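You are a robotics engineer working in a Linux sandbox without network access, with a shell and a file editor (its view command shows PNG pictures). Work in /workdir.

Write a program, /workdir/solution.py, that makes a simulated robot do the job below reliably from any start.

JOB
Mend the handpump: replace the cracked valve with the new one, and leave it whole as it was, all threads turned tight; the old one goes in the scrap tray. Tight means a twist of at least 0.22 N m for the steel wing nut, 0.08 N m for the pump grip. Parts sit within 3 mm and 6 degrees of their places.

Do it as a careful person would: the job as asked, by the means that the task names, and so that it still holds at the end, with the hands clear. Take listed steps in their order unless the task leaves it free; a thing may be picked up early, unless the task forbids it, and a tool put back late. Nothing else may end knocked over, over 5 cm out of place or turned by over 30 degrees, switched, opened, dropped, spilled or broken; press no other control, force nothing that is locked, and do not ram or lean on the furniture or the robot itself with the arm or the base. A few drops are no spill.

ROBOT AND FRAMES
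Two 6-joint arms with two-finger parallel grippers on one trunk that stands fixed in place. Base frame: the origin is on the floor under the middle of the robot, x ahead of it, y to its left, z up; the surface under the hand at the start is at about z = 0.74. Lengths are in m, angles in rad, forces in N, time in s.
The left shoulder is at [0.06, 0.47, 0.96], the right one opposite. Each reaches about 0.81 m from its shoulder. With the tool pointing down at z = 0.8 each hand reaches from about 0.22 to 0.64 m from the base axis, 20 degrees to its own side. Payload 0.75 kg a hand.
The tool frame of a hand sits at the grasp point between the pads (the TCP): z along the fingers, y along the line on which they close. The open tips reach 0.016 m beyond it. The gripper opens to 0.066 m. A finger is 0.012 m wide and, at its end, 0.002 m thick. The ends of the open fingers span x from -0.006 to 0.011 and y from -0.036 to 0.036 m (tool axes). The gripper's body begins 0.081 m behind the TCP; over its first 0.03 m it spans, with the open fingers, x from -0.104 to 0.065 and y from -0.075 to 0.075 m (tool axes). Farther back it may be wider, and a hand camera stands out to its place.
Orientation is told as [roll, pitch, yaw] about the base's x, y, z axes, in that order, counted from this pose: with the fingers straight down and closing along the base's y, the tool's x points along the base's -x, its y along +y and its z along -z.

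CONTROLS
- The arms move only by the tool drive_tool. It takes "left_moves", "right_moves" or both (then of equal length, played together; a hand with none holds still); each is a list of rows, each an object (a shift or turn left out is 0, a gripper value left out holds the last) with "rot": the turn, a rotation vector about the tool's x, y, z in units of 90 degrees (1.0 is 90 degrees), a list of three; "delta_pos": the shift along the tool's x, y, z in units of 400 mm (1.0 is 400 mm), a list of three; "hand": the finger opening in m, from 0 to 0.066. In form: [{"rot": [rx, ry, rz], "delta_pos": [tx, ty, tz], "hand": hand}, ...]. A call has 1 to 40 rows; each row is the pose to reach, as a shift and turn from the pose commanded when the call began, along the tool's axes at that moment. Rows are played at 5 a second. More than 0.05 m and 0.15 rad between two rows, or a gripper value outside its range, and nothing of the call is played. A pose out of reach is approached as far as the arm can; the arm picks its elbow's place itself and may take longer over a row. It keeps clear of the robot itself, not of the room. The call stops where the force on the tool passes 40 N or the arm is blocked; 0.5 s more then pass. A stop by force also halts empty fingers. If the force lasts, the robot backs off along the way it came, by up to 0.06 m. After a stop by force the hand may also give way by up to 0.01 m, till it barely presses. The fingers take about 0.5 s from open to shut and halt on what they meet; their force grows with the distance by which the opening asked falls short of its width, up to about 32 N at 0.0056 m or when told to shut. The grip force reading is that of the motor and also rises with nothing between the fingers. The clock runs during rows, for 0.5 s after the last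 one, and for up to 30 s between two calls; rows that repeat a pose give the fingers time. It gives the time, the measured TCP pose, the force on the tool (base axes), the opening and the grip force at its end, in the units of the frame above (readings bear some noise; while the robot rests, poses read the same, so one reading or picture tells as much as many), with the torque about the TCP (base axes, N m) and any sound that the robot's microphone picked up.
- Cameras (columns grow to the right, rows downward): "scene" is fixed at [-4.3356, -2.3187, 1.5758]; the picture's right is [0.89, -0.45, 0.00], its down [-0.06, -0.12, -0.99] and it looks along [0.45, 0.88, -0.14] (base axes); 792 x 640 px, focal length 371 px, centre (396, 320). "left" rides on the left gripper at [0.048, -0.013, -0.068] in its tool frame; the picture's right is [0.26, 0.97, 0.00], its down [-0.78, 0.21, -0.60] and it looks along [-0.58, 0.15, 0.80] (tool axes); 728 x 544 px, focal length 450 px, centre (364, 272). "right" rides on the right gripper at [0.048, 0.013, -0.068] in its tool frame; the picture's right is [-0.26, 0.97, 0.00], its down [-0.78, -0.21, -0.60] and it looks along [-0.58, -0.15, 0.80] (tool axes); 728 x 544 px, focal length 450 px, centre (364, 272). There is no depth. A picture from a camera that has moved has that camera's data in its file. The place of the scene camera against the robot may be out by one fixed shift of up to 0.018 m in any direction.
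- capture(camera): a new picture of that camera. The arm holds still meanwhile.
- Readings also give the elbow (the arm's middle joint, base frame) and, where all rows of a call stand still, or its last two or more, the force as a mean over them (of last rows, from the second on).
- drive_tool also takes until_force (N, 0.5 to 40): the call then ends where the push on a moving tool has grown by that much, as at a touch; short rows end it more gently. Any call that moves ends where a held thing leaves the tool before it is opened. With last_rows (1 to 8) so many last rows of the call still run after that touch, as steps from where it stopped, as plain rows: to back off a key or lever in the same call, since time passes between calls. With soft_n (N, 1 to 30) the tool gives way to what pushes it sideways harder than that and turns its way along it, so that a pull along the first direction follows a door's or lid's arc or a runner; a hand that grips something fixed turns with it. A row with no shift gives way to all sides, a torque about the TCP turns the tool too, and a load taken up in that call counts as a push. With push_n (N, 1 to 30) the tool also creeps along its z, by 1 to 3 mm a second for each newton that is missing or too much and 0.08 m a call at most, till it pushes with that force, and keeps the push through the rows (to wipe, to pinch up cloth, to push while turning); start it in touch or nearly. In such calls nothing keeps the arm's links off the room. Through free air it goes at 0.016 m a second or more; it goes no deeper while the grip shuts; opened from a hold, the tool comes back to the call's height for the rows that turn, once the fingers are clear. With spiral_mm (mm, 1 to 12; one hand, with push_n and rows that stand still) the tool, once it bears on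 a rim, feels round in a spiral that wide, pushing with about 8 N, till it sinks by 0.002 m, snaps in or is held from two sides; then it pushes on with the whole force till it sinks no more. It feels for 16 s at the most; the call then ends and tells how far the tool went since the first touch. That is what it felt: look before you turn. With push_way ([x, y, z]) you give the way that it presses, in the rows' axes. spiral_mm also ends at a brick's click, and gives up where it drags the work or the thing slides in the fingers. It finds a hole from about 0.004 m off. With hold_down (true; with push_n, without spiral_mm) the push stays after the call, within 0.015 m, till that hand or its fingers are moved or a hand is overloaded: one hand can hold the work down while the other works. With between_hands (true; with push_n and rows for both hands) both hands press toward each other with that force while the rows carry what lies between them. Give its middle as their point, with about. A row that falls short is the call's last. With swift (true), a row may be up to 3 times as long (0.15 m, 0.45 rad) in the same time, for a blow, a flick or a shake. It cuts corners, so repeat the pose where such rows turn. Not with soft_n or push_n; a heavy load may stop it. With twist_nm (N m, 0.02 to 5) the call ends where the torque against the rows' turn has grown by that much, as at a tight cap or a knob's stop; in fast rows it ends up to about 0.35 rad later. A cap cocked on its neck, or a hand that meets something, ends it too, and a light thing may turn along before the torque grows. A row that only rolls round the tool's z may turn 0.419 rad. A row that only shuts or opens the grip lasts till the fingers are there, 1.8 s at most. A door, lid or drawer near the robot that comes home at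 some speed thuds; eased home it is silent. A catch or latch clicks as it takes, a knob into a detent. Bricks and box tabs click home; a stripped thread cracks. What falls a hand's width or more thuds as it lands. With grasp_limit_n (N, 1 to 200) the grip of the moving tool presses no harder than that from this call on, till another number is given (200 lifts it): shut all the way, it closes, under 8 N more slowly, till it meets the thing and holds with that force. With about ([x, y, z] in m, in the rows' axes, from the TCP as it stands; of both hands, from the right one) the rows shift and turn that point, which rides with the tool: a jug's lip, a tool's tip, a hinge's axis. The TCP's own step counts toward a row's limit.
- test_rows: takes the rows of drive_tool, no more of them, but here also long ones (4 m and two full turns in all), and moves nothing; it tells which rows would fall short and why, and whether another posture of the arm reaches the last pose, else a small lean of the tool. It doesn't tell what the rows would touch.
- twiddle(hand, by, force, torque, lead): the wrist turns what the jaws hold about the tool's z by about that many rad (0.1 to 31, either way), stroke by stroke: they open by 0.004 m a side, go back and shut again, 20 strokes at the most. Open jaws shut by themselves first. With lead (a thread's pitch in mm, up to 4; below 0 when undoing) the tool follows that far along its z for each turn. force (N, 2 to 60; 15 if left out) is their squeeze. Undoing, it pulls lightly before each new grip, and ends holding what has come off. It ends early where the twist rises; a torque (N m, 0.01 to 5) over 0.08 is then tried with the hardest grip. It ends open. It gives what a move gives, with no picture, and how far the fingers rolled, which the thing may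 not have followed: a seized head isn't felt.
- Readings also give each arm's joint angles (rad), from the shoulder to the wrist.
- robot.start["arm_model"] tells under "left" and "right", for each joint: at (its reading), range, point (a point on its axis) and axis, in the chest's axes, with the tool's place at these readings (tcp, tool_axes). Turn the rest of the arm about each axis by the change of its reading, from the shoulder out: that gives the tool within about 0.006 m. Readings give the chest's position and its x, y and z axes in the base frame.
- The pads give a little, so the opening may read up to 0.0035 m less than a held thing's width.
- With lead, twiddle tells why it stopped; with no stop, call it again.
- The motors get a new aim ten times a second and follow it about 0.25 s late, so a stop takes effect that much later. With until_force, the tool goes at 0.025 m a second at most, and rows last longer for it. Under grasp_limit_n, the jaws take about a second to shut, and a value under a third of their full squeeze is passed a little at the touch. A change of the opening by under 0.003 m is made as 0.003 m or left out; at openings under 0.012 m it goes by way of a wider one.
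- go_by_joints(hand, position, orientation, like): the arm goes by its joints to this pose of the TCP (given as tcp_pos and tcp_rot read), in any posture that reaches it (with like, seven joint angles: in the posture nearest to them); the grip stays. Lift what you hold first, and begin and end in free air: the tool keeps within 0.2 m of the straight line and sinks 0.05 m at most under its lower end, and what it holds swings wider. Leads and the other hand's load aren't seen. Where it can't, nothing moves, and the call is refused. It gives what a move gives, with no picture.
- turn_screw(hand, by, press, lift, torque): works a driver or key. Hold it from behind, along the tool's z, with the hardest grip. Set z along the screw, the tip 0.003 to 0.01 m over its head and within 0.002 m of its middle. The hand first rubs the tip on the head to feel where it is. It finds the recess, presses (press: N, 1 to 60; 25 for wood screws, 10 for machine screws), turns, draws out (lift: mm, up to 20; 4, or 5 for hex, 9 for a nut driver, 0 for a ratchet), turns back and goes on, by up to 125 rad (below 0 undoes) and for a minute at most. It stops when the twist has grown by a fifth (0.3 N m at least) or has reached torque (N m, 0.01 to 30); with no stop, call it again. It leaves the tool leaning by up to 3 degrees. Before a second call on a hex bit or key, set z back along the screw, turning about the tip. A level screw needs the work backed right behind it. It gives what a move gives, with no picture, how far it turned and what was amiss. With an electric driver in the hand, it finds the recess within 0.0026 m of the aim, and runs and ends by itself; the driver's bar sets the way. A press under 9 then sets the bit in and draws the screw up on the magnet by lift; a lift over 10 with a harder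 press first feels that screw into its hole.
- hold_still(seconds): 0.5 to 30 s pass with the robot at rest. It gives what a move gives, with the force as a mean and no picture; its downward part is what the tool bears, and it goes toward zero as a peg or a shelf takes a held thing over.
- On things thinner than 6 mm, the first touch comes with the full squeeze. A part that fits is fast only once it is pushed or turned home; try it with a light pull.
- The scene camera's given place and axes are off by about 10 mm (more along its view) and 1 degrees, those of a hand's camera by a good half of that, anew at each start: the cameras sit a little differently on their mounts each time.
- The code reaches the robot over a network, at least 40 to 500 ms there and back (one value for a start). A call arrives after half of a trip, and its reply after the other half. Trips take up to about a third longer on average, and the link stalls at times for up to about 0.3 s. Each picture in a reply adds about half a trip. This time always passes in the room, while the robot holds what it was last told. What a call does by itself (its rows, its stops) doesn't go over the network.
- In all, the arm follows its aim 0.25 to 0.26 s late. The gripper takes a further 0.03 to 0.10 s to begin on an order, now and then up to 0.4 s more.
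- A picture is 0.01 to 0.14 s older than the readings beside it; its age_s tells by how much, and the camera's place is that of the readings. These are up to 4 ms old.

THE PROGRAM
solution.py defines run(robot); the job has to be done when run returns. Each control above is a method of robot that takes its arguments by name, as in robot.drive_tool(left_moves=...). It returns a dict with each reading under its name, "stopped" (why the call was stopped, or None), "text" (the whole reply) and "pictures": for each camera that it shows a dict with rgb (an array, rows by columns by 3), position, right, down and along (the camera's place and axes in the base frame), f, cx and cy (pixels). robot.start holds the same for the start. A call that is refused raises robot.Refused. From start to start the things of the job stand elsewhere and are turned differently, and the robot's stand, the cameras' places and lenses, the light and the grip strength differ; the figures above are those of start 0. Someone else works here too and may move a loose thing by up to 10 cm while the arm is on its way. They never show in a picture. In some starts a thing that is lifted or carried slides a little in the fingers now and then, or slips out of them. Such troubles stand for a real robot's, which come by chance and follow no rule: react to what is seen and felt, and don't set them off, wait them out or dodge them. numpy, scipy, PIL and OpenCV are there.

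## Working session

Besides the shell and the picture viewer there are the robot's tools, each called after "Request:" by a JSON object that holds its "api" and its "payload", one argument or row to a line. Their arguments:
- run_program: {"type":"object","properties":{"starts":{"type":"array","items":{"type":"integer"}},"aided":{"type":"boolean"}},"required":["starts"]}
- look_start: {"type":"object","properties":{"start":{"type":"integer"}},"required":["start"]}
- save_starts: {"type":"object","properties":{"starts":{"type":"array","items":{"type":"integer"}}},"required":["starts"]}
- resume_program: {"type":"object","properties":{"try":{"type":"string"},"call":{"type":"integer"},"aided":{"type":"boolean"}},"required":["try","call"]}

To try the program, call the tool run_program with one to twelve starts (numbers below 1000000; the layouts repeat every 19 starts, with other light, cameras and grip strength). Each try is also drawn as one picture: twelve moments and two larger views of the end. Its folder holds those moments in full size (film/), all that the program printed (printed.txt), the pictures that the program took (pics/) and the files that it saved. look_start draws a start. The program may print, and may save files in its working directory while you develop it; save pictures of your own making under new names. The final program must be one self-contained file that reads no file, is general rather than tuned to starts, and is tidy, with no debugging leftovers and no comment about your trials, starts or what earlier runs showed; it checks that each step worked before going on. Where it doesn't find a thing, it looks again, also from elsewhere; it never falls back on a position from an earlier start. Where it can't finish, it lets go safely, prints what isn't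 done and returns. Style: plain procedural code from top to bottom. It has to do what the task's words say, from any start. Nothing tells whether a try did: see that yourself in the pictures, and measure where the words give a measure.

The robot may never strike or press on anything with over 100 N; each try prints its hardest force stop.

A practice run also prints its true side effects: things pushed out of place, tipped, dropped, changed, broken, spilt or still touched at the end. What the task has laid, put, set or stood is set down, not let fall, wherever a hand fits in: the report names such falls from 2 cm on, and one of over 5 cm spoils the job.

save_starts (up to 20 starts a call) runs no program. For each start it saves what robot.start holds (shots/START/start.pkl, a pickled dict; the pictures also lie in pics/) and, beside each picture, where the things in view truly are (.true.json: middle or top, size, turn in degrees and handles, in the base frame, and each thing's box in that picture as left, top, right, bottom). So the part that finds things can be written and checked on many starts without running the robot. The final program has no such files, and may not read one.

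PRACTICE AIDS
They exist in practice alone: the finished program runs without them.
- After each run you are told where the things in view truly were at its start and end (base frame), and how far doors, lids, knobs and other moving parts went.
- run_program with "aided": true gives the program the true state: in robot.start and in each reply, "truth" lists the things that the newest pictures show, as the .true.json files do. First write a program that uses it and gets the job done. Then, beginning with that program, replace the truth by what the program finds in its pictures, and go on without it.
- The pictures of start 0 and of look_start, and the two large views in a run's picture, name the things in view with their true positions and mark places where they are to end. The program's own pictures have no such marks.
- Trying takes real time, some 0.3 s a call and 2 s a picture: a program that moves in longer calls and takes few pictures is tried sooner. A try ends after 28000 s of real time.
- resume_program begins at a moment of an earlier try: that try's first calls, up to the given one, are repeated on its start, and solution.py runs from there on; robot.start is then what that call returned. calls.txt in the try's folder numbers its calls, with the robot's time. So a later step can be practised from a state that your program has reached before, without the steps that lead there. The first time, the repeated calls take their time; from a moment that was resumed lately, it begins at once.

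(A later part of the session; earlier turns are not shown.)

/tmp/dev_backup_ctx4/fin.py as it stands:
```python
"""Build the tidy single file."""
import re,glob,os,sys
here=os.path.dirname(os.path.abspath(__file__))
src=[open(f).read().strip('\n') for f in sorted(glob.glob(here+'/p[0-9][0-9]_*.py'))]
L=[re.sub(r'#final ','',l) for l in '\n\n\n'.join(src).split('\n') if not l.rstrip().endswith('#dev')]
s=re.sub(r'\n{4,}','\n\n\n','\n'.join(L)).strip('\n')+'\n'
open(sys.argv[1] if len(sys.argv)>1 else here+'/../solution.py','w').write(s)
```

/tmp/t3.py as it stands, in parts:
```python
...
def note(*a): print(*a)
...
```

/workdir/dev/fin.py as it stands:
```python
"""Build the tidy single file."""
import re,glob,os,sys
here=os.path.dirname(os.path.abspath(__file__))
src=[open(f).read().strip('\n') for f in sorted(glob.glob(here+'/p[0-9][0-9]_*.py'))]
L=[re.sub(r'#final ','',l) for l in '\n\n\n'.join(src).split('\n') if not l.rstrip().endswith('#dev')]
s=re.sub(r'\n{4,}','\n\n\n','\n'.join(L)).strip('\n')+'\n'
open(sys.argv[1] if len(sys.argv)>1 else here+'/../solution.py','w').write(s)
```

```bash
cd /workdir; cat dev/p50_calib.py dev/p67_fallen.py | grep -v "#dev"
```

```text
# ---------------------------------------------------------------- looking, and learning the arms' errors

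def look(arm):
    """A new picture from the hand's camera, with where the joints and the fingers are."""
    picture = arm["robot"].capture(camera=arm["side"])["pictures"][arm["side"]]
    arm["joints"] = refined(arm, arm["joints"], given_camera(picture) @ inverse(arm["given_mount"]), 0.02)
    view = prepare(picture)
    view.update(joints=arm["joints"], gap=arm["gap"], camera=hand_at(arm) @ arm["mount"])
    return view


def scenery(arm, view, without=()):
    """Whatever else is known, as something that can hide a thing or lie behind it."""
    other = arm["other"]
    solids = BENCH + moved(fingers(view["gap"]), view["camera"] @ inverse(arm["mount"]), HIDES)
    if np.linalg.norm(hand_at(other)[:2, 3]) < 0.3:
        solids += moved(hand_solids(other, other["gap"]), hand_at(other), HIDES)
    for name, thing in arm["things"].items():
        if name not in without and place_of(thing) is not None:
            solids += moved(thing["solids"], place_of(thing), HIDES)
    return solids


def learn_mount(arm, views):
    """Find the camera's place on the hand from the fingers in its pictures. Tells whether two of them agree on it."""
    def refitted(view, start, reaches):
        motion, share, count, _ = fit(view, fingers(view["gap"]), start, start[:3, 3], [0.01] * 3 + [0.006] * 3, reaches)
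        return share * (count > 100), inverse(motion) @ start

    starts = [refitted(view, pose(shift) @ arm["mount"], (60, 30, 12, 5, 3))[1] for view in views
              for shift in (-0.006 * UP, 0.006 * UP)]
    results = max(([refitted(view, start, (5, 3)) for view in views] for start in starts),
                  key=lambda results: sum(share for share, _ in results))
    mounts = np.array([mount for share, mount in results if share > 0.8])
    if len(mounts) > 1:
        arm["mount"] = pose(mounts[:, :3, 3].mean(0), Rotation.from_matrix(mounts[:, :3, :3]).mean().as_matrix())
    return len(mounts) > 1


def blue_of(view):
    return view["tint"][..., 0] > 0.08


def aim_by_blue(view, solids, camera, hiding):
    """Turn the camera so that the model's blue covers the picture's. Returns it and how well the two agree."""
    cell, margin = 8, 14
    wide = dict(view, centre=view["centre"] + margin * cell, size=view["size"] + 2 * margin * cell)
    model = stuff_map(wide, solids, camera, cell) == STUFFS.index("blue")
    free = np.isin(stuff_map(view, hiding, camera, cell), [STUFFS.index("room"), STUFFS.index("wood")])
    seen = cv2.resize(blue_of(view).astype(np.float32), free.shape[::-1], interpolation=cv2.INTER_AREA)
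    score = cv2.matchTemplate(model.astype(np.float32), ((2 * seen - 1) * free).astype(np.float32), cv2.TM_CCORR)
    shift = (np.array(np.unravel_index(score.argmax(), score.shape))[::-1] - margin) * cell
    rays = rays_through(view, camera, [view["centre"], view["centre"] + shift])
    return pose(camera[:3, 3], turn(np.cross(*rays)) @ camera[:3, :3]), score.max() / max(model.sum(), 1)


def fit_pump(arm, view, rough, without=()):
    """The camera's pose at which the pump fits the picture, and its covariance. None, if it does not fit."""
    names = [name for name in ("base", "cage") + STACKED if at_home(arm["things"], name) and name not in without]
    solids = sum((moved(arm["things"][name]["solids"], place_of(arm["things"][name])) for name in names), [])
    if rough:
        view = dict(view, camera=aim_by_blue(view, solids, view["camera"], scenery(arm, view, arm["things"]))[0])
    motion, share, count, covariance = fit(
        view, solids, view["camera"], view["camera"][:3, 3], [0.1] * 3 + [0.02] * 3 if rough else [0.02] * 3 + [0.004] * 3,
        (24, 16, 8, 4, 3) if rough else (8, 4, 3), scenery(arm, view, names))
    camera = inverse(motion) @ view["camera"]
    return (camera, covariance) if share >= 0.6 and count >= 120 else (None, None)


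def sight_pump(arm, view, rough=False, without=()):
    """Learn the camera's place and the arm's errors from the pump in a picture. Tells whether it shows there."""
    camera, covariance = fit_pump(arm, view, rough, without)
    if camera is None:
        return False
    _, points, axes = chain(arm, view["joints"])
    place = apply(inverse(arm["base"]), camera[:3, 3])
    rates = np.vstack([arm["base"][:3, :3] @ axes.T, arm["base"][:3, :3] @ np.cross(axes, place - points).T])
    covariance = 2 * covariance + 0.0005 ** 2 * rates @ rates.T + np.diag([0.0005 ** 2] * 3 + [0.0001 ** 2] * 3)
    arm["sightings"].append((view["joints"], camera, np.linalg.inv(np.linalg.cholesky(covariance))))
    learn_errors(arm)
    view["camera"] = camera
    return True


def learn_errors(arm):
    """Fit the joints' offsets and the base's place to all sightings of the pump."""
    first = arm.setdefault("first_base", arm["base"])
    mount = arm.setdefault("first_mount", arm["mount"])
    pivot = apply(first, arm["shoulder"])
    spread = np.r_[np.radians([1, 0.6, 0.6, 4, 2, 4]), np.radians([0.5, 0.5]), arm["base_doubt"], 0.01,
                   np.radians([0.1] * 3), [0.0002] * 3]

    def install(values):
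        values = values * spread
        arm["offsets"] = values[:6]
        arm["base"] = about(pivot, values[6:9], values[9:12]) @ first
        arm["mount"] = about((0, 0, 0), values[12:15], values[15:]) @ mount

    def misses(values):
        install(values)
        out = [values]
        for joints, camera, weight in arm["sightings"]:
            model = hand_at(arm, joints) @ arm["mount"]
            miss = weight @ np.r_[turn_vector(model[:3, :3] @ camera[:3, :3].T), (model - camera)[:3, 3]]
            out.append(miss / (1 + miss @ miss / 25) ** 0.25)
        return np.concatenate(out)

    arm["errors"] = least_squares(misses, arm.get("errors", np.zeros(len(spread))), max_nfev=12, xtol=1e-4).x
    install(arm["errors"])


def watching(arm, target, axes, distance):
    """The hand's pose that has the target near the middle of its picture, a little away from the fingers."""
    return pose(target - axes @ apply(arm["mount"], distance * unit([0, -0.1, 1])), axes)


def look_at(arm, target, distance, lean=0.0, swing=0.0, spin=0.0):
    """Take a picture of a place, as nearly as can be with this lean and swung this far round it."""
    target, options = np.asarray(target, float), []
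    wanted = bearing(arm, target) + swing
    hiding = [solid for thing in arm["things"].values() if thing["holder"] is None and thing["at"] is not None
              for solid in moved(thing["solids"], thing["at"])]
    for farther in (1.0, 1.2, 1.5):
        for more in np.radians(np.arange(-30, 61, 10)):
            for aside in np.radians(np.arange(-105, 106, 15)):
                hand = watching(arm, target, tool_axes(wanted + aside, lean + more, spin), distance * farther)
                options.append((abs(more) + 0.4 * abs(aside) + 1.5 * (farther - 1), [hand]))
    eyes = np.array([apply(option[1][0], arm["mount"][:3, 3]) for option in options])
    start = target + 0.1 * unit(eyes - target)
    blocked = [cast(hiding, a, unit(b - a)[None])[1][0] >= 0 if option[0] < 1.0 else True
               for a, b, option in zip(start, eyes, options)]
    best = best_of(arm, [(cost + 0.8 * hidden, hands) for (cost, hands), hidden in zip(options, blocked)], OPEN, wanted=0.025)
    if best is None:
        return None
    go(arm, best[1][0], None if held_by(arm) else OPEN)
    return look(arm)


def learn_camera(arm):
    """Find the camera's place on the hand, with the fingers against the bench."""
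    for y in (0.3, 0.15, 0.0):
        look_from = watching(arm, apply(arm["base"], [0.42, y * np.sign(arm["shoulder"][1]), BENCH_HEIGHT]),
                             tool_axes(yaw_of(arm["base"]) - 0.5 * np.sign(arm["shoulder"][1]), -0.35), 0.42)
        go(arm, look_from)
        views = [look(arm)]
        for gap in (0.045, 0.025):
            set_grip(arm, gap)
            views.append(look(arm))
        arm["grip"] = OPEN
        if learn_mount(arm, views):
            return
    raise Trouble(f"the {arm['side']} camera does not show its fingers")


def blue_middle(arm, view, height, usable=True):
    """The middle of what is blue over the bench, taken to be at this height. None if there is too little of it."""
    eye = view["camera"][:3, 3]
    rays = rays_through(view, view["camera"], np.argwhere(blue_of(view) & usable)[:, ::-1])
    rays = rays[rays[:, 2] < -0.15]
    spots = eye + rays * (height - eye[2]) / rays[:, 2:]
    x, y, _ = apply(inverse(arm["base"]), spots).T
    spots = spots[(x > 0.2) & (x < WORK_AREA[0]) & (y > WORK_AREA[1] + 0.1)]
    return np.median(spots, axis=0) if len(spots) > 1200 else None


def set_base(arm, view, base):
    arm["base"] = arm["other"]["base"] = base
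    view["camera"] = hand_at(arm) @ arm["mount"]


def find_pump(arm):
    """Find the pump on the bench, and the side that its spout is on. From then on, poses are counted from it."""
    things, first = arm["things"], arm["base"]
    solids = sum((things[name]["solids"] for name in ("base",) + STACKED), [])
    for swing in (0.0, 0.7, -0.7):
        for y in (0.2, -0.05, 0.45):
            view = look_at(arm, [0.47, y, 0.1], 0.36, -0.1, swing)
            middle = blue_middle(arm, view, 0.11) if view else None
            if middle is None:
                continue
            hiding, hand = scenery(arm, view, things), inverse(first) @ hand_at(arm)
            bases = [inverse(spun(yaw, middle * [1, 1, 0])) @ first for yaw in np.radians(np.arange(0, 360, 15))]
            scores = [aim_by_blue(view, solids, base @ hand @ arm["mount"], moved(hiding, base @ inverse(first)))[1]
                      for base in bases]
            for best in np.argsort(scores)[::-1][:4]:
                set_base(arm, view, bases[best])
                camera = fit_pump(arm, view, True)[0]
                if camera is not None:
                    hiding = moved(fingers(view["gap"]), camera @ inverse(arm["mount"])) + BARREL + HEAD + COVER + PLUNGER
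                    as_is, turned = (tint_miss(view, moved(SPOUT, spun(yaw)), camera, hiding) > 0.33 for yaw in (0, np.pi))
                    set_base(arm, view, spun(np.pi * as_is) @ bases[best])
                    if as_is != turned and sight_pump(arm, view, True):
                        return
            set_base(arm, view, first)
    raise Trouble("the pump is not to be found")


def learn_arm(arm, tour):
    """Look at the pump from several sides (distance, lean, swing, spin) till the arm's errors are known."""
    for spare in (0.0, 0.25):
        for distance, lean, swing, spin in tour:
            view = look_at(arm, 0.12 * UP, distance, lean, swing + spare, spin)
            if view:
                sight_pump(arm, view, len(arm["sightings"]) < 4) or sight_pump(arm, view, True)
            arm["floor"] = (ABOVE_ALL, ABOVE_ALL, 0.03, 0.0)[min(len(arm["sightings"]), 3)]
        if len(arm["sightings"]) >= max(len(tour) - 1, 3):
            return
    raise Trouble(f"the {arm['side']} camera does not make out the pump")
# ---------------------------------------------------------------- parts that have fallen

FALLEN = [0.2, 0.2, 0.2, 0.006, 0.006, 0.006]
TURNS = np.radians(np.arange(-42, 43, 7))  # the leans with which a hand can set a part on the bench


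def lowest(thing, at):
    return apply(at, thing["skin"])[:, 2].min()


def stencils(view, name):
    """A part in all attitudes, 0.2 m before the camera: its poses, and points with the layer that each should lie on.

    The points are in pixels from the middle, as at a distance of 1 m. The layers are those of `evidence`.
    """
    solids = [dict(solid, stuff=STUFFS.index("steel")) for solid in SHAPES[name]] if name in NUTS else SHAPES[name]
    points, poses, offsets, layers = skin(solids, 0.003), [], [], []
    some = lambda rows, count: rows[np.linspace(0, len(rows) - 1, count).astype(int)]
    for step in range(110):
        for roll in np.radians(np.arange(0, 180, 22.5)) if name in NUTS else [0.0]:
            axes = turn(2.4 * step * UP) @ turn([0, np.arccos(1 - (step + 0.5) / 55), 0]) @ turn(roll * UP)
            poses.append(pose(0.2 * UP - axes @ points.mean(0), axes))
            _, pixels, normals, before, after = visible_edges(view, moved(solids, poses[-1]), np.eye(4), 4.0)
            outward = 1 * (after == STUFFS.index("room")) - (before == STUFFS.index("room"))
            inside, outside = (some((pixels + way * outward[:, None] * normals)[outward != 0], 20) for way in (-5, 9))
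            offsets.append(np.vstack([some(pixels, 60), inside, outside]))
            layers.append(np.r_[way_of(some(normals, 60)), [8] * 20, [9] * 20])
    return poses, 0.2 * (np.array(offsets) - view["centre"]), np.array(layers)


def evidence(view, name, stuffs, usable):
    """Eight layers of edges, one that tells where the picture has a part's colour and one where it has that of the stuffs."""
    like = lambda tints: np.clip(1.6 - np.abs(view["tint"][..., :1] - tints).min(2) / 0.11, -1, 1)
    own = TINT_TABLE[[solid["stuff"] for solid in SHAPES[name]], 0]
    return np.vstack([edge_maps(view, usable), [like(own), like(TINT_TABLE[stuffs, :1])]]).astype(np.float32)


def fallen_guesses(arm, view, name, middle, radius):
    """Poses near a place, in any attitude and resting on anything that is known, at which the picture shows a part."""
    thing, camera, cell, margin = arm["things"][name], view["camera"], 4, 300
    shape, size = tuple(view["size"][::-1] // cell), tuple(int(n) for n in view["size"])
    enlarged = lambda cells: cv2.resize(cells.reshape(shape).astype(np.uint8), size, interpolation=cv2.INTER_NEAREST)
    pixels = np.dstack(np.indices(shape)[::-1]).reshape(-1, 2) * cell + cell // 2
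    rays = rays_through(view, camera, pixels)
    stuffs, depth, index = stuff_along(scenery(arm, view, [name]), camera[:3, 3], rays)
    x, y, _ = apply(inverse(arm["base"]), camera[:3, 3] + np.minimum(depth, 9)[:, None] * rays).T
    free = np.isin(stuffs, [STUFFS.index(stuff) for stuff in ("board", "blue") + (() if name in NUTS else ("steel",))])
    free |= (index == 0) & (x > PLATFORM[0]) & (x < WORK_AREA[0] - 0.06) & (y > WORK_AREA[1])
    plain = cv2.morphologyEx(index.reshape(shape).astype(np.float32), cv2.MORPH_GRADIENT, np.ones((2, 2))).ravel() == 0
    maps = evidence(view, name, enlarged(stuffs), enlarged(free & plain))
    promise = cv2.blur(maps[:8].max(0) * (cv2.dilate(maps[8], np.ones((5, 5))) > 0), (41, 41))
    promise *= np.clip(cv2.blur(maps[9], (101, 101)) + 0.3, 0, 0.6)
    depths = np.c_[depth, cv2.erode(np.where(free, depth, 9.0).reshape(shape), np.ones((15, 15))).ravel()].clip(0, 9) - 0.012
    depths[np.linalg.norm(camera[:3, 3] + depths[..., None] * rays[:, None] - middle, axis=2) > radius] = 0
    cells = np.argsort(-promise[pixels[:, 1], pixels[:, 0]] * depths.any(1))[:2500]
    if "stencils" not in thing:
        thing["stencils"] = stencils(view, name)
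    poses, offsets, layers = thing["stencils"]
    maps, found, guesses = np.pad(maps, ((0, 0), (margin, margin), (margin, margin))), [], []
    for distance in 0.09 * 1.06 ** np.arange(29):
        columns, rows = np.moveaxis(margin + 0.5 + offsets / distance, 2, 0).astype(int)
        stencil = np.ravel_multi_index((layers, rows, columns), maps.shape)
        for i in cells[(np.abs(depths[cells] - distance) < 0.03 * distance + 0.002).any(1)]:
            scores = maps.take(stencil + pixels[i, 1] * maps.shape[2] + pixels[i, 0]).mean(1)
            found.append((scores.max(), above(poses[scores.argmax()], distance - 0.2), rays[i]))
    for score, at, ray in sorted(found, key=lambda item: -item[0])[:400]:
        at = pose(camera[:3, 3], turn(np.cross(camera[:3, 2], ray)) @ camera[:3, :3]) @ at
        new = all(apart(at, other)[0] > 0.015 or apart(at, other)[1] > 0.5 for _, other in guesses)
        if score > 0.35 and new and lowest(thing, at) > -0.02:
            guesses.append((score, at))
    return [at for _, at in guesses[:12]]


def spot_fallen(arm, view, name, middle):
    """Look for a part in any attitude: in this picture, then from close by where it seems to be. Tells whether it is found."""
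    thing, places = arm["things"][name], []
    for guess in fallen_guesses(arm, view, name, middle, 0.3):
        place = apply(guess, GRIPS[name]["waist"] * UP)
        if all(np.linalg.norm(place - other) > 0.04 for other in places):
            places.append(place)
    for place, swing in itertools.product(places[:2], (0.0, 1.0)):
        view = look_at(arm, place, 0.18, 0.0, swing)
        guesses = fallen_guesses(arm, view, name, place, 0.04) if view else []
        if best_fit(arm, view, name, guesses, FALLEN, (10, 6, 4, 3), 0.7) and lowest(thing, thing["at"]) > -0.005:
            return True
        thing["at"] = None
    return False


def stands(thing):
    return abs(thing["at"][2, 3]) < 0.006 and tilt_of(thing["at"]) < 0.2


def way_to_right(arm, name):
    """The best way to take a fallen part so that the hand can then turn it upright: (cost, hand poses, opening), or None."""
    thing, grip = arm["things"][name], GRIPS[name]
    at, floor = thing["at"], lowest(thing, thing["at"])
    usual, across = [at @ grasp for lean in LEANS for grasp in grasps_of(name, lean)], []
    for azimuth, lean in itertools.product(np.radians(np.arange(0, 360, 10)), np.r_[LEANS, -LEANS[1:]]):
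        axes, waist = tool_axes(azimuth, lean), apply(at, grip["waist"] * UP)
        depth = min((waist[2] - floor - 0.005 * abs(np.sin(lean))) / np.cos(lean), 0.009)
        if tilt_of(at) > 0.3 and not 0.1 < abs(axes[:, 1] @ at[:3, 2]) < 0.99:
            across.append(tips_at(waist + depth * axes[:, 2], axes))
    ways = []
    for hands, opening in ((usual, grip["opening"]), (across, grip["span"])):
        tilts = [min(tilt_of(pose(axes=tool_axes(0, lean)) @ inverse(hand) @ at) for lean in TURNS) for hand in hands]
        ways.append(best_of(arm, [(2 * max(tilt - 0.15, 0) + awkwardness(arm, hand), [above(hand, 0.003), above(hand, HOVER)],
                                   hand, opening) for tilt, hand in zip(tilts, hands)], opening, [name], 0.006))
    return min(filter(None, ways), key=lambda way: way[0], default=None)


def stand_up(arm, name):
    """Take a fallen part, and put it on the bench as nearly upright as the hand can turn it."""
    thing = arm["things"][name]
    ways = [(way, one) for one in (arm, arm["other"]) for way in [way_to_right(one, name)] if way]
    if not ways:
        raise Trouble(f"no hand can get at the {name} where it has fallen")
    (_, (_, over), hand, opening), arm = min(ways, key=lambda item: item[0][0] + 0.5 * (item[1]["side"] == "right"))
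    make_way(arm["other"])
    go(arm, over, opening)
    glide(arm, hand, 0.003, glide(arm, above(hand, 0.012), 0.008))
    set_grip(arm, 0.0)
    if arm["gap"] < 0.008:
        set_grip(arm, opening)
        return glide(arm, over, 0.012)
    count_as_held(arm, [name])
    glide(arm, over, 0.006)
    see_in_hand(arm, look(arm), name)
    place, options = free_place([arm] if arm["side"] == "left" else [arm, arm["other"]], name), []
    for azimuth, lean in itertools.product(np.radians(np.arange(0, 360, 15)), TURNS):
        at = pose(axes=tool_axes(azimuth, lean)) @ thing["in_hand"]
        hand = pose(place - [*at[:2, 3], lowest(thing, at) - 0.001], tool_axes(azimuth, lean))
        options.append((3 * tilt_of(at) + 0.5 * awkwardness(arm, hand), [hand, above(hand, HOVER)]))
    way = best_of(arm, options, opening, wanted=0.006)
    if way is None:
        raise Trouble(f"the {name} cannot be put on the bench as it is held")
    go(arm, way[1][1])
    glide(arm, way[1][0], 0.004)
    count_as_let_go(arm)
    set_grip(arm, opening)
    glide(arm, above(way[1][0], HOVER), 0.012)


def recover(arm, name):
    """Find a part that may have moved or fallen. Unless it is in the pump or the tray, it ends standing on the bench."""
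    thing = arm["things"][name]
    for _ in range(6):
        near_home = thing["at"] is not None and np.linalg.norm((thing["at"][:3, 3] - HOMES[name])[:2]) < 0.05
        if near_home and find_in_pump(arm, name):
            return
        try:
            find(arm, name, fallen=True)
        except Trouble:
            thing["at"] = pose(HOMES[name])
            if find_in_pump(arm, name):
                return
            raise
        if stands(thing) or (name == "old valve" and in_tray(arm["things"])):
            return
        try:
            stand_up(arm, name)
        except Slipped as slip:
            print(slip)
    raise Trouble(f"the {name} does not come to stand upright")
```

```bash
cd /workdir; python dev/fin.py; cp solution.py dev/old/final_b.py; grep -c "#dev\|note(" solution.py
```

```text
0
```

Request:
{"api": "run_program", "payload": {
  "starts": [407,408,409,410,411,412,413,403,401,402,405,406]
}}

```text
start 407: the program ran to its end; ended at 1188 s after 433 calls; force stops 0; side effects: none; picture: runs/056_start407/film.png
truly, at the start (base frame, m): new valve middle [0.347, 0.163, 0.751], turned -174.0 degrees; pump barrel middle [0.49, 0.15, 0.82], turned -90.0 degrees; spout head middle [0.467, 0.15, 0.875], turned -90.0 degrees; pump cover middle [0.49, 0.15, 0.903], turned -90.0 degrees; steel wing nut middle [0.49, 0.21, 0.913], turned -90.0 degrees; steel wing nut middle [0.49, 0.09, 0.913], turned -90.0 degrees; pump grip middle [0.49, 0.15, 0.948], turned -90.0 degrees; scrap top [0.56, -0.052, 0.744], turned 28.0 degrees; scrap tray middle [0.56, -0.052, 0.755], turned 28.0 degrees
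truly, at the end (base frame, m): pump barrel middle [0.49, 0.149, 0.82], turned -91.0 degrees; pump plunger middle [0.489, 0.15, 0.875], turned -90.0 degrees; spout head middle [0.467, 0.15, 0.875], turned -90.0 degrees; pump cover middle [0.49, 0.15, 0.903], turned -90.0 degrees; steel wing nut middle [0.49, 0.21, 0.913], turned -105.0 degrees; steel wing nut middle [0.49, 0.09, 0.913], turned 38.0 degrees; pump grip middle [0.489, 0.15, 0.948], turned -90.0 degrees; cracked valve middle [0.557, -0.053, 0.755], turned -145.0 degrees; scrap top [0.56, -0.052, 0.744], turned 28.0 degrees
The pump is mended.

start 408: the program ran to its end; ended at 1318 s after 448 calls; force stops 0; side effects: none; picture: runs/056_start408/film.png
truly, at the start (base frame, m): new valve middle [0.377, -0.053, 0.751], turned 2.0 degrees; pump barrel middle [0.49, 0.1, 0.82], turned -90.0 degrees; pump plunger middle [0.49, 0.1, 0.875], turned -90.0 degrees; spout head middle [0.467, 0.1, 0.875], turned -90.0 degrees; pump cover middle [0.49, 0.1, 0.903], turned -90.0 degrees; steel wing nut middle [0.49, 0.16, 0.913], turned -90.0 degrees; steel wing nut middle [0.49, 0.04, 0.913], turned -90.0 degrees; pump grip middle [0.49, 0.1, 0.948], turned -90.0 degrees; scrap top [0.63, -0.2, 0.744], turned -90.0 degrees
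truly, at the end (base frame, m): pump barrel middle [0.49, 0.1, 0.82], turned -91.0 degrees; pump plunger middle [0.49, 0.1, 0.875], turned -89.0 degrees; spout head middle [0.467, 0.1, 0.875], turned -90.0 degrees; pump cover middle [0.491, 0.1, 0.903], turned -90.0 degrees; steel wing nut middle [0.49, 0.16, 0.913], turned -101.0 degrees; steel wing nut middle [0.49, 0.04, 0.913], turned -176.0 degrees; pump grip middle [0.49, 0.1, 0.948], turned -89.0 degrees; cracked valve middle [0.631, -0.199, 0.755], turned -131.0 degrees; scrap top [0.63, -0.2, 0.744], turned -90.0 degrees
The pump is mended.

start 409: the program ran to its end; ended at 1224 s after 466 calls; force stops 0; side effects: none; picture: runs/056_start409/film.png
truly, at the start (base frame, m): new valve middle [0.38, 0.153, 0.751], turned -149.0 degrees; pump barrel middle [0.49, 0.1, 0.82], turned -90.0 degrees; pump plunger middle [0.49, 0.1, 0.875], turned -90.0 degrees; spout head middle [0.467, 0.1, 0.875], turned -90.0 degrees; pump cover middle [0.49, 0.1, 0.903], turned -90.0 degrees; steel wing nut middle [0.49, 0.16, 0.913], turned -90.0 degrees; steel wing nut middle [0.49, 0.04, 0.913], turned -90.0 degrees; pump grip middle [0.49, 0.1, 0.948], turned -90.0 degrees; scrap top [0.63, -0.2, 0.744], turned -90.0 degrees
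truly, at the end (base frame, m): pump barrel middle [0.491, 0.1, 0.82], turned -91.0 degrees; pump plunger middle [0.49, 0.1, 0.875], turned -90.0 degrees; spout head middle [0.467, 0.1, 0.875], turned -90.0 degrees; pump cover middle [0.49, 0.1, 0.903], turned -91.0 degrees; steel wing nut middle [0.49, 0.16, 0.913], turned -33.0 degrees; steel wing nut middle [0.49, 0.04, 0.913], turned -83.0 degrees; pump grip middle [0.49, 0.1, 0.948], turned -90.0 degrees; cracked valve middle [0.633, -0.199, 0.755], turned -143.0 degrees; scrap top [0.63, -0.2, 0.744], turned -90.0 degrees
The pump is mended.

start 410: the program ran to its end; ended at 1247 s after 474 calls; force stops 0; side effects: none; picture: runs/056_start410/film.png
truly, at the start (base frame, m): new valve middle [0.382, 0.047, 0.751], turned -67.0 degrees; pump barrel middle [0.49, 0.1, 0.82], turned -90.0 degrees; spout head middle [0.467, 0.1, 0.875], turned -90.0 degrees; pump cover middle [0.49, 0.1, 0.903], turned -90.0 degrees; steel wing nut middle [0.49, 0.16, 0.913], turned -90.0 degrees; pump grip middle [0.49, 0.1, 0.948], turned -90.0 degrees; scrap top [0.63, -0.2, 0.744], turned -90.0 degrees
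truly, at the end (base frame, m): pump barrel middle [0.49, 0.1, 0.82], turned -90.0 degrees; pump plunger middle [0.49, 0.1, 0.875], turned -91.0 degrees; spout head middle [0.467, 0.101, 0.875], turned -91.0 degrees; pump cover middle [0.49, 0.1, 0.903], turned -91.0 degrees; steel wing nut middle [0.49, 0.16, 0.913], turned -31.0 degrees; steel wing nut middle [0.49, 0.04, 0.913], turned -105.0 degrees; pump grip middle [0.49, 0.1, 0.948], turned -91.0 degrees; cracked valve middle [0.634, -0.202, 0.755], turned -139.0 degrees; scrap top [0.63, -0.2, 0.744], turned -90.0 degrees
the left nut is not where it was
The pump is mended.

start 411: the program ran to its end; ended at 1207 s after 476 calls; force stops 0; side effects: none; picture: runs/056_start411/film.png
truly, at the start (base frame, m): new valve middle [0.41, -0.133, 0.751], turned 112.0 degrees; pump barrel middle [0.49, 0.1, 0.82], turned -90.0 degrees; pump plunger middle [0.49, 0.1, 0.875], turned -90.0 degrees; spout head middle [0.467, 0.1, 0.875], turned -90.0 degrees; pump cover middle [0.49, 0.1, 0.903], turned -90.0 degrees; steel wing nut middle [0.49, 0.16, 0.913], turned -90.0 degrees; steel wing nut middle [0.49, 0.04, 0.913], turned -90.0 degrees; pump grip middle [0.49, 0.1, 0.948], turned -90.0 degrees; scrap top [0.63, -0.2, 0.744], turned -90.0 degrees
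truly, at the end (base frame, m): pump barrel middle [0.49, 0.1, 0.82], turned -91.0 degrees; pump plunger middle [0.49, 0.1, 0.875], turned -90.0 degrees; spout head middle [0.467, 0.101, 0.875], turned -91.0 degrees; pump cover middle [0.491, 0.1, 0.903], turned -90.0 degrees; steel wing nut middle [0.49, 0.16, 0.913], turned -31.0 degrees; steel wing nut middle [0.49, 0.04, 0.913], turned -105.0 degrees; pump grip middle [0.49, 0.1, 0.948], turned -90.0 degrees; cracked valve middle [0.629, -0.201, 0.755], turned -135.0 degrees; scrap top [0.63, -0.2, 0.744], turned -90.0 degrees
the fingers missed the new valve
The pump is mended.

start 412: the program ran to its end; ended at 1212 s after 463 calls; force stops 0; side effects: none; picture: runs/056_start412/film.png
truly, at the start (base frame, m): new valve middle [0.403, -0.125, 0.751], turned 29.0 degrees; pump barrel middle [0.49, 0.1, 0.82], turned -90.0 degrees; spout head middle [0.467, 0.1, 0.875], turned -90.0 degrees; pump cover middle [0.49, 0.1, 0.903], turned -90.0 degrees; steel wing nut middle [0.49, 0.16, 0.913], turned -90.0 degrees; steel wing nut middle [0.49, 0.04, 0.913], turned -90.0 degrees; pump grip middle [0.49, 0.1, 0.948], turned -90.0 degrees; scrap top [0.63, -0.2, 0.744], turned -90.0 degrees
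truly, at the end (base frame, m): pump barrel middle [0.49, 0.099, 0.82], turned -91.0 degrees; pump plunger middle [0.49, 0.099, 0.875], turned -91.0 degrees; spout head middle [0.467, 0.1, 0.875], turned -91.0 degrees; pump cover middle [0.49, 0.1, 0.903], turned -91.0 degrees; steel wing nut middle [0.49, 0.16, 0.913], turned -32.0 degrees; steel wing nut middle [0.49, 0.04, 0.913], turned -85.0 degrees; pump grip middle [0.49, 0.099, 0.948], turned -91.0 degrees; cracked valve middle [0.631, -0.2, 0.755], turned -135.0 degrees; scrap top [0.63, -0.2, 0.744], turned -90.0 degrees
The pump is mended.

start 413: the program ran to its end; ended at 1335 s after 498 calls; force stops 0; side effects: none; picture: runs/056_start413/film.png
truly, at the start (base frame, m): new valve middle [0.434, -0.052, 0.751], turned 81.0 degrees; pump barrel middle [0.49, 0.1, 0.82], turned -90.0 degrees; pump plunger middle [0.49, 0.1, 0.875], turned -90.0 degrees; spout head middle [0.467, 0.1, 0.875], turned -90.0 degrees; pump cover middle [0.49, 0.1, 0.903], turned -90.0 degrees; steel wing nut middle [0.49, 0.16, 0.913], turned -90.0 degrees; steel wing nut middle [0.49, 0.04, 0.913], turned -90.0 degrees; pump grip middle [0.49, 0.1, 0.948], turned -90.0 degrees; scrap top [0.63, -0.2, 0.744], turned -90.0 degrees
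truly, at the end (base frame, m): pump barrel middle [0.49, 0.1, 0.82], turned -89.0 degrees; pump plunger middle [0.491, 0.099, 0.875], turned -91.0 degrees; spout head middle [0.468, 0.1, 0.875], turned -90.0 degrees; pump cover middle [0.491, 0.1, 0.903], turned -90.0 degrees; steel wing nut middle [0.49, 0.16, 0.913], turned -32.0 degrees; steel wing nut middle [0.49, 0.04, 0.913], turned -107.0 degrees; pump grip middle [0.491, 0.099, 0.948], turned -91.0 degrees; cracked valve middle [0.633, -0.199, 0.755], turned -142.0 degrees; scrap top [0.63, -0.2, 0.744], turned -90.0 degrees
The pump is mended.

start 403: the program ran to its end; ended at 1245 s after 434 calls; force stops 0; side effects: none; picture: runs/056_start403/film.png
truly, at the start (base frame, m): new valve middle [0.296, 0.049, 0.751], turned 68.0 degrees; pump barrel middle [0.49, 0.3, 0.82], turned -90.0 degrees; pump plunger middle [0.49, 0.3, 0.875], turned -90.0 degrees; spout head middle [0.467, 0.3, 0.875], turned -90.0 degrees; pump cover middle [0.49, 0.3, 0.903], turned -90.0 degrees; steel wing nut middle [0.49, 0.36, 0.913], turned -90.0 degrees; steel wing nut middle [0.49, 0.24, 0.913], turned -90.0 degrees; pump grip middle [0.49, 0.3, 0.948], turned -90.0 degrees; scrap top [0.534, 0.034, 0.744], turned 171.0 degrees
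truly, at the end (base frame, m): pump barrel middle [0.49, 0.3, 0.82], turned -91.0 degrees; spout head middle [0.467, 0.3, 0.875], turned -91.0 degrees; pump cover middle [0.49, 0.3, 0.903], turned -91.0 degrees; steel wing nut middle [0.49, 0.36, 0.913], turned -8.0 degrees; steel wing nut middle [0.49, 0.24, 0.913], turned -122.0 degrees; pump grip middle [0.49, 0.3, 0.948], turned -90.0 degrees; cracked valve middle [0.532, 0.035, 0.755], turned -130.0 degrees; scrap top [0.534, 0.034, 0.744], turned 171.0 degrees; crusher crank middle [0.539, -0.512, 0.773], turned -2.0 degrees
The pump is mended.

start 401: the program ran to its end; ended at 1175 s after 447 calls; force stops 0; side effects: none; picture: runs/056_start401/film.png
truly, at the start (base frame, m): pump barrel middle [0.49, 0.2, 0.82], turned -90.0 degrees; pump plunger middle [0.49, 0.2, 0.875], turned -90.0 degrees; spout head middle [0.467, 0.2, 0.875], turned -90.0 degrees; pump cover middle [0.49, 0.2, 0.903], turned -90.0 degrees; steel wing nut middle [0.49, 0.26, 0.913], turned -90.0 degrees; pump grip middle [0.49, 0.2, 0.948], turned -90.0 degrees; scrap top [0.505, -0.087, 0.744], turned 25.0 degrees; scrap tray middle [0.505, -0.087, 0.755], turned 25.0 degrees
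truly, at the end (base frame, m): pump barrel middle [0.49, 0.201, 0.82], turned -90.0 degrees; pump plunger middle [0.49, 0.201, 0.875], turned -90.0 degrees; spout head middle [0.467, 0.201, 0.875], turned -90.0 degrees; pump cover middle [0.491, 0.2, 0.903], turned -90.0 degrees; steel wing nut middle [0.49, 0.26, 0.913], turned -33.0 degrees; steel wing nut middle [0.49, 0.14, 0.913], turned -133.0 degrees; pump grip middle [0.49, 0.201, 0.948], turned -90.0 degrees; crusher crank middle [0.539, -0.612, 0.773], turned -2.0 degrees
the fingers missed the new valve
The pump is mended.

start 402: the program ran to its end; ended at 1209 s after 448 calls; force stops 0; side effects: none; picture: runs/056_start402/film.png
truly, at the start (base frame, m): new valve middle [0.365, 0.164, 0.751], turned -94.0 degrees; pump barrel middle [0.49, 0.15, 0.82], turned -90.0 degrees; spout head middle [0.467, 0.15, 0.875], turned -90.0 degrees; pump cover middle [0.49, 0.15, 0.903], turned -90.0 degrees; steel wing nut middle [0.49, 0.21, 0.913], turned -90.0 degrees; steel wing nut middle [0.49, 0.09, 0.913], turned -90.0 degrees; pump grip middle [0.49, 0.15, 0.948], turned -90.0 degrees; scrap top [0.63, -0.15, 0.744], turned -90.0 degrees
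truly, at the end (base frame, m): pump barrel middle [0.49, 0.15, 0.82], turned -91.0 degrees; pump plunger middle [0.49, 0.15, 0.875], turned -90.0 degrees; spout head middle [0.468, 0.151, 0.875], turned -90.0 degrees; pump cover middle [0.49, 0.15, 0.903], turned -90.0 degrees; steel wing nut middle [0.49, 0.21, 0.913], turned 149.0 degrees; steel wing nut middle [0.49, 0.09, 0.913], turned 41.0 degrees; pump grip middle [0.49, 0.15, 0.948], turned -90.0 degrees; cracked valve middle [0.631, -0.149, 0.755], turned -138.0 degrees; scrap top [0.63, -0.15, 0.744], turned -90.0 degrees
The pump is mended.

start 405: the program ran to its end; ended at 1263 s after 446 calls; force stops 0; side effects: none; picture: runs/056_start405/film.png
truly, at the start (base frame, m): new valve middle [0.567, -0.004, 0.751], turned -68.0 degrees; pump barrel middle [0.49, 0.15, 0.82], turned -90.0 degrees; pump plunger middle [0.49, 0.15, 0.875], turned -90.0 degrees; spout head middle [0.467, 0.15, 0.875], turned -90.0 degrees; pump cover middle [0.49, 0.15, 0.903], turned -90.0 degrees; steel wing nut middle [0.49, 0.21, 0.913], turned -90.0 degrees; pump grip middle [0.49, 0.15, 0.948], turned -90.0 degrees; scrap top [0.63, -0.15, 0.744], turned -90.0 degrees
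truly, at the end (base frame, m): pump barrel middle [0.49, 0.15, 0.82], turned -91.0 degrees; pump plunger middle [0.489, 0.15, 0.875], turned -90.0 degrees; spout head middle [0.467, 0.15, 0.875], turned -91.0 degrees; pump cover middle [0.49, 0.15, 0.903], turned -91.0 degrees; steel wing nut middle [0.49, 0.21, 0.913], turned -32.0 degrees; steel wing nut middle [0.49, 0.09, 0.913], turned -137.0 degrees; pump grip middle [0.489, 0.15, 0.948], turned -90.0 degrees; cracked valve middle [0.631, -0.149, 0.755], turned 149.0 degrees; scrap top [0.63, -0.15, 0.744], turned -90.0 degrees
the old valve is not where it was
The pump is mended.

start 406: the program ran to its end; ended at 1388 s after 511 calls; force stops 0; side effects: none; picture: runs/056_start406/film.png
truly, at the start (base frame, m): new valve middle [0.392, -0.097, 0.751], turned -113.0 degrees; pump barrel middle [0.49, 0.1, 0.82], turned -90.0 degrees; spout head middle [0.467, 0.1, 0.875], turned -90.0 degrees; pump cover middle [0.49, 0.1, 0.903], turned -90.0 degrees; steel wing nut middle [0.49, 0.16, 0.913], turned -90.0 degrees; steel wing nut middle [0.49, 0.04, 0.913], turned -90.0 degrees; pump grip middle [0.49, 0.1, 0.948], turned -90.0 degrees; scrap top [0.63, -0.2, 0.744], turned -90.0 degrees
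truly, at the end (base frame, m): pump barrel middle [0.49, 0.1, 0.82], turned -90.0 degrees; pump plunger middle [0.489, 0.1, 0.875], turned -93.0 degrees; spout head middle [0.467, 0.1, 0.875], turned -90.0 degrees; pump cover middle [0.49, 0.1, 0.903], turned -91.0 degrees; steel wing nut middle [0.49, 0.16, 0.913], turned -32.0 degrees; steel wing nut middle [0.49, 0.04, 0.913], turned 176.0 degrees; pump grip middle [0.489, 0.1, 0.948], turned -93.0 degrees; cracked valve middle [0.633, -0.2, 0.755], turned -126.0 degrees; scrap top [0.63, -0.2, 0.744], turned -90.0 degrees
The pump is mended.
```

View /workdir/runs/056_start401/film.png

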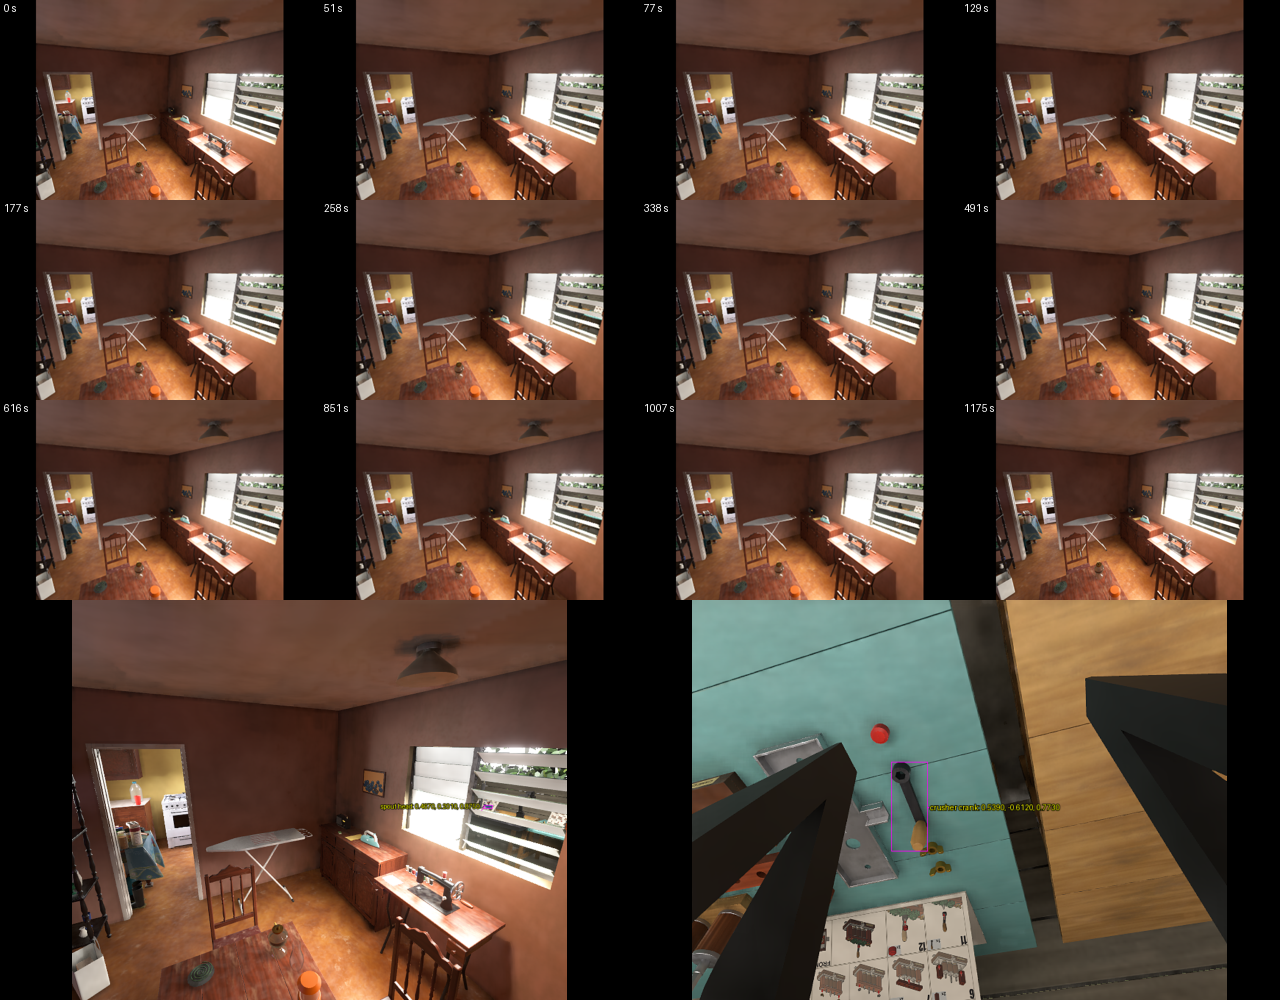

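```bash
cd /workdir/runs/056_start401; ls; tail -30 calls.txt | cut -c1-220; ls pics | wc -l; ls film
```

```text
calls.txt
film
film.png
pics
printed.txt
solution.py
418 1124.0 s drive_tool
419 1125.0 s drive_tool
420 1125.9 s drive_tool
421 1126.9 s drive_tool
422 1127.9 s drive_tool
423 1128.9 s drive_tool
424 1129.9 s drive_tool
425 1130.8 s drive_tool
426 1131.8 s drive_tool
427 1132.8 s drive_tool
428 1133.8 s drive_tool
429 1134.8 s drive_tool
430 1135.7 s drive_tool
431 1136.8 s drive_tool
432 1137.6 s go_by_joints
433 1138.9 s drive_tool
434 1139.0 s capture
435 1146.1 s drive_tool
436 1146.2 s capture
437 1152.2 s drive_tool
438 1154.0 s drive_tool
439 1154.8 s go_by_joints
440 1155.7 s drive_tool
441 1156.7 s drive_tool
442 1158.5 s drive_tool
443 1158.6 s capture
444 1167.0 s drive_tool
445 1168.2 s drive_tool
446 1168.2 s capture
447 1174.8 s drive_tool
184
00_0s.png
01_51s.png
02_77s.png
03_129s.png
04_177s.png
05_258s.png
06_338s.png
07_491s.png
08_616s.png
09_851s.png
10_1007s.png
11_1175s.png
```

```bash
cd /workdir; cat > /tmp/key.py <<'EOF'
import json,glob,os,sys,cv2,numpy as np
run=sys.argv[1]
info=eval(sys.argv[2])
def crop(f,target,half):
    c=json.load(open(f.replace('.png','.json'))); im=cv2.imread(f)
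    d=np.array(target)-np.array(c['position']); z=d@np.array(c['along'])
    u=c['cx']+c['f']*(d@np.array(c['right']))/z; v=c['cy']+c['f']*(d@np.array(c['down']))/z
    r=int(c['f']*half/z)
    im=cv2.copyMakeBorder(im,600,600,600,600,cv2.BORDER_CONSTANT)
    u,v=int(u)+600,int(v)+600
    return cv2.rotate(cv2.resize(im[v-r:v+r,u-r:u+r],(250,250),interpolation=cv2.INTER_AREA),cv2.ROTATE_180)
rows=[]
for s,(y,tx,ty) in info.items():
    fs=sorted([f for f in glob.glob(f'runs/{run}_start{s}/pics/*.png') if 'scene' not in f],key=lambda f:int(os.path.basename(f).split('_')[0]))
    P=np.array([json.load(open(f.replace('.png','.json')))['position'] for f in fs])
    near=[i for i,p in enumerate(P) if 'left' in fs[i] and np.hypot(p[0]-0.49,p[1]-y)<0.13 and p[2]<0.74+0.225]
    groups=np.split(near,np.where(np.diff(near)>1)[0]+1)
    groups=[g for g in groups if len(g)>1]
    tray=[i for i,p in enumerate(P) if np.hypot(p[0]-tx,p[1]-ty)<0.14 and p[2]<0.74+0.2 and i<groups[-2][0]]
    ims=[crop(fs[tray[-1]],[tx,ty,0.75],0.07),crop(fs[groups[-2][-1]],[0.49,y,0.78],0.05),crop(fs[groups[-1][-1]],[0.49,y,0.8],0.05),crop(fs[-1],[0.49,y,0.88],0.11)]
    cv2.putText(ims[0],str(s),(4,20),0,0.7,(0,255,255),2)
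    rows.append(np.hstack(ims))
n=len(rows)//2
cv2.imwrite('v/key.png',np.hstack([np.vstack(rows[:n]),np.vstack(rows[n:])]))
EOF
python /tmp/key.py 056 "{407:(0.15,0.56,-0.052),408:(0.1,0.63,-0.2),409:(0.1,0.63,-0.2),410:(0.1,0.63,-0.2),411:(0.1,0.63,-0.2),412:(0.1,0.63,-0.2),413:(0.1,0.63,-0.2),403:(0.3,0.534,0.034),401:(0.2,0.505,-0.087),402:(0.15,0.63,-0.15),405:(0.15,0.63,-0.15),406:(0.1,0.63,-0.2)}"
```

```text
(no output)
```

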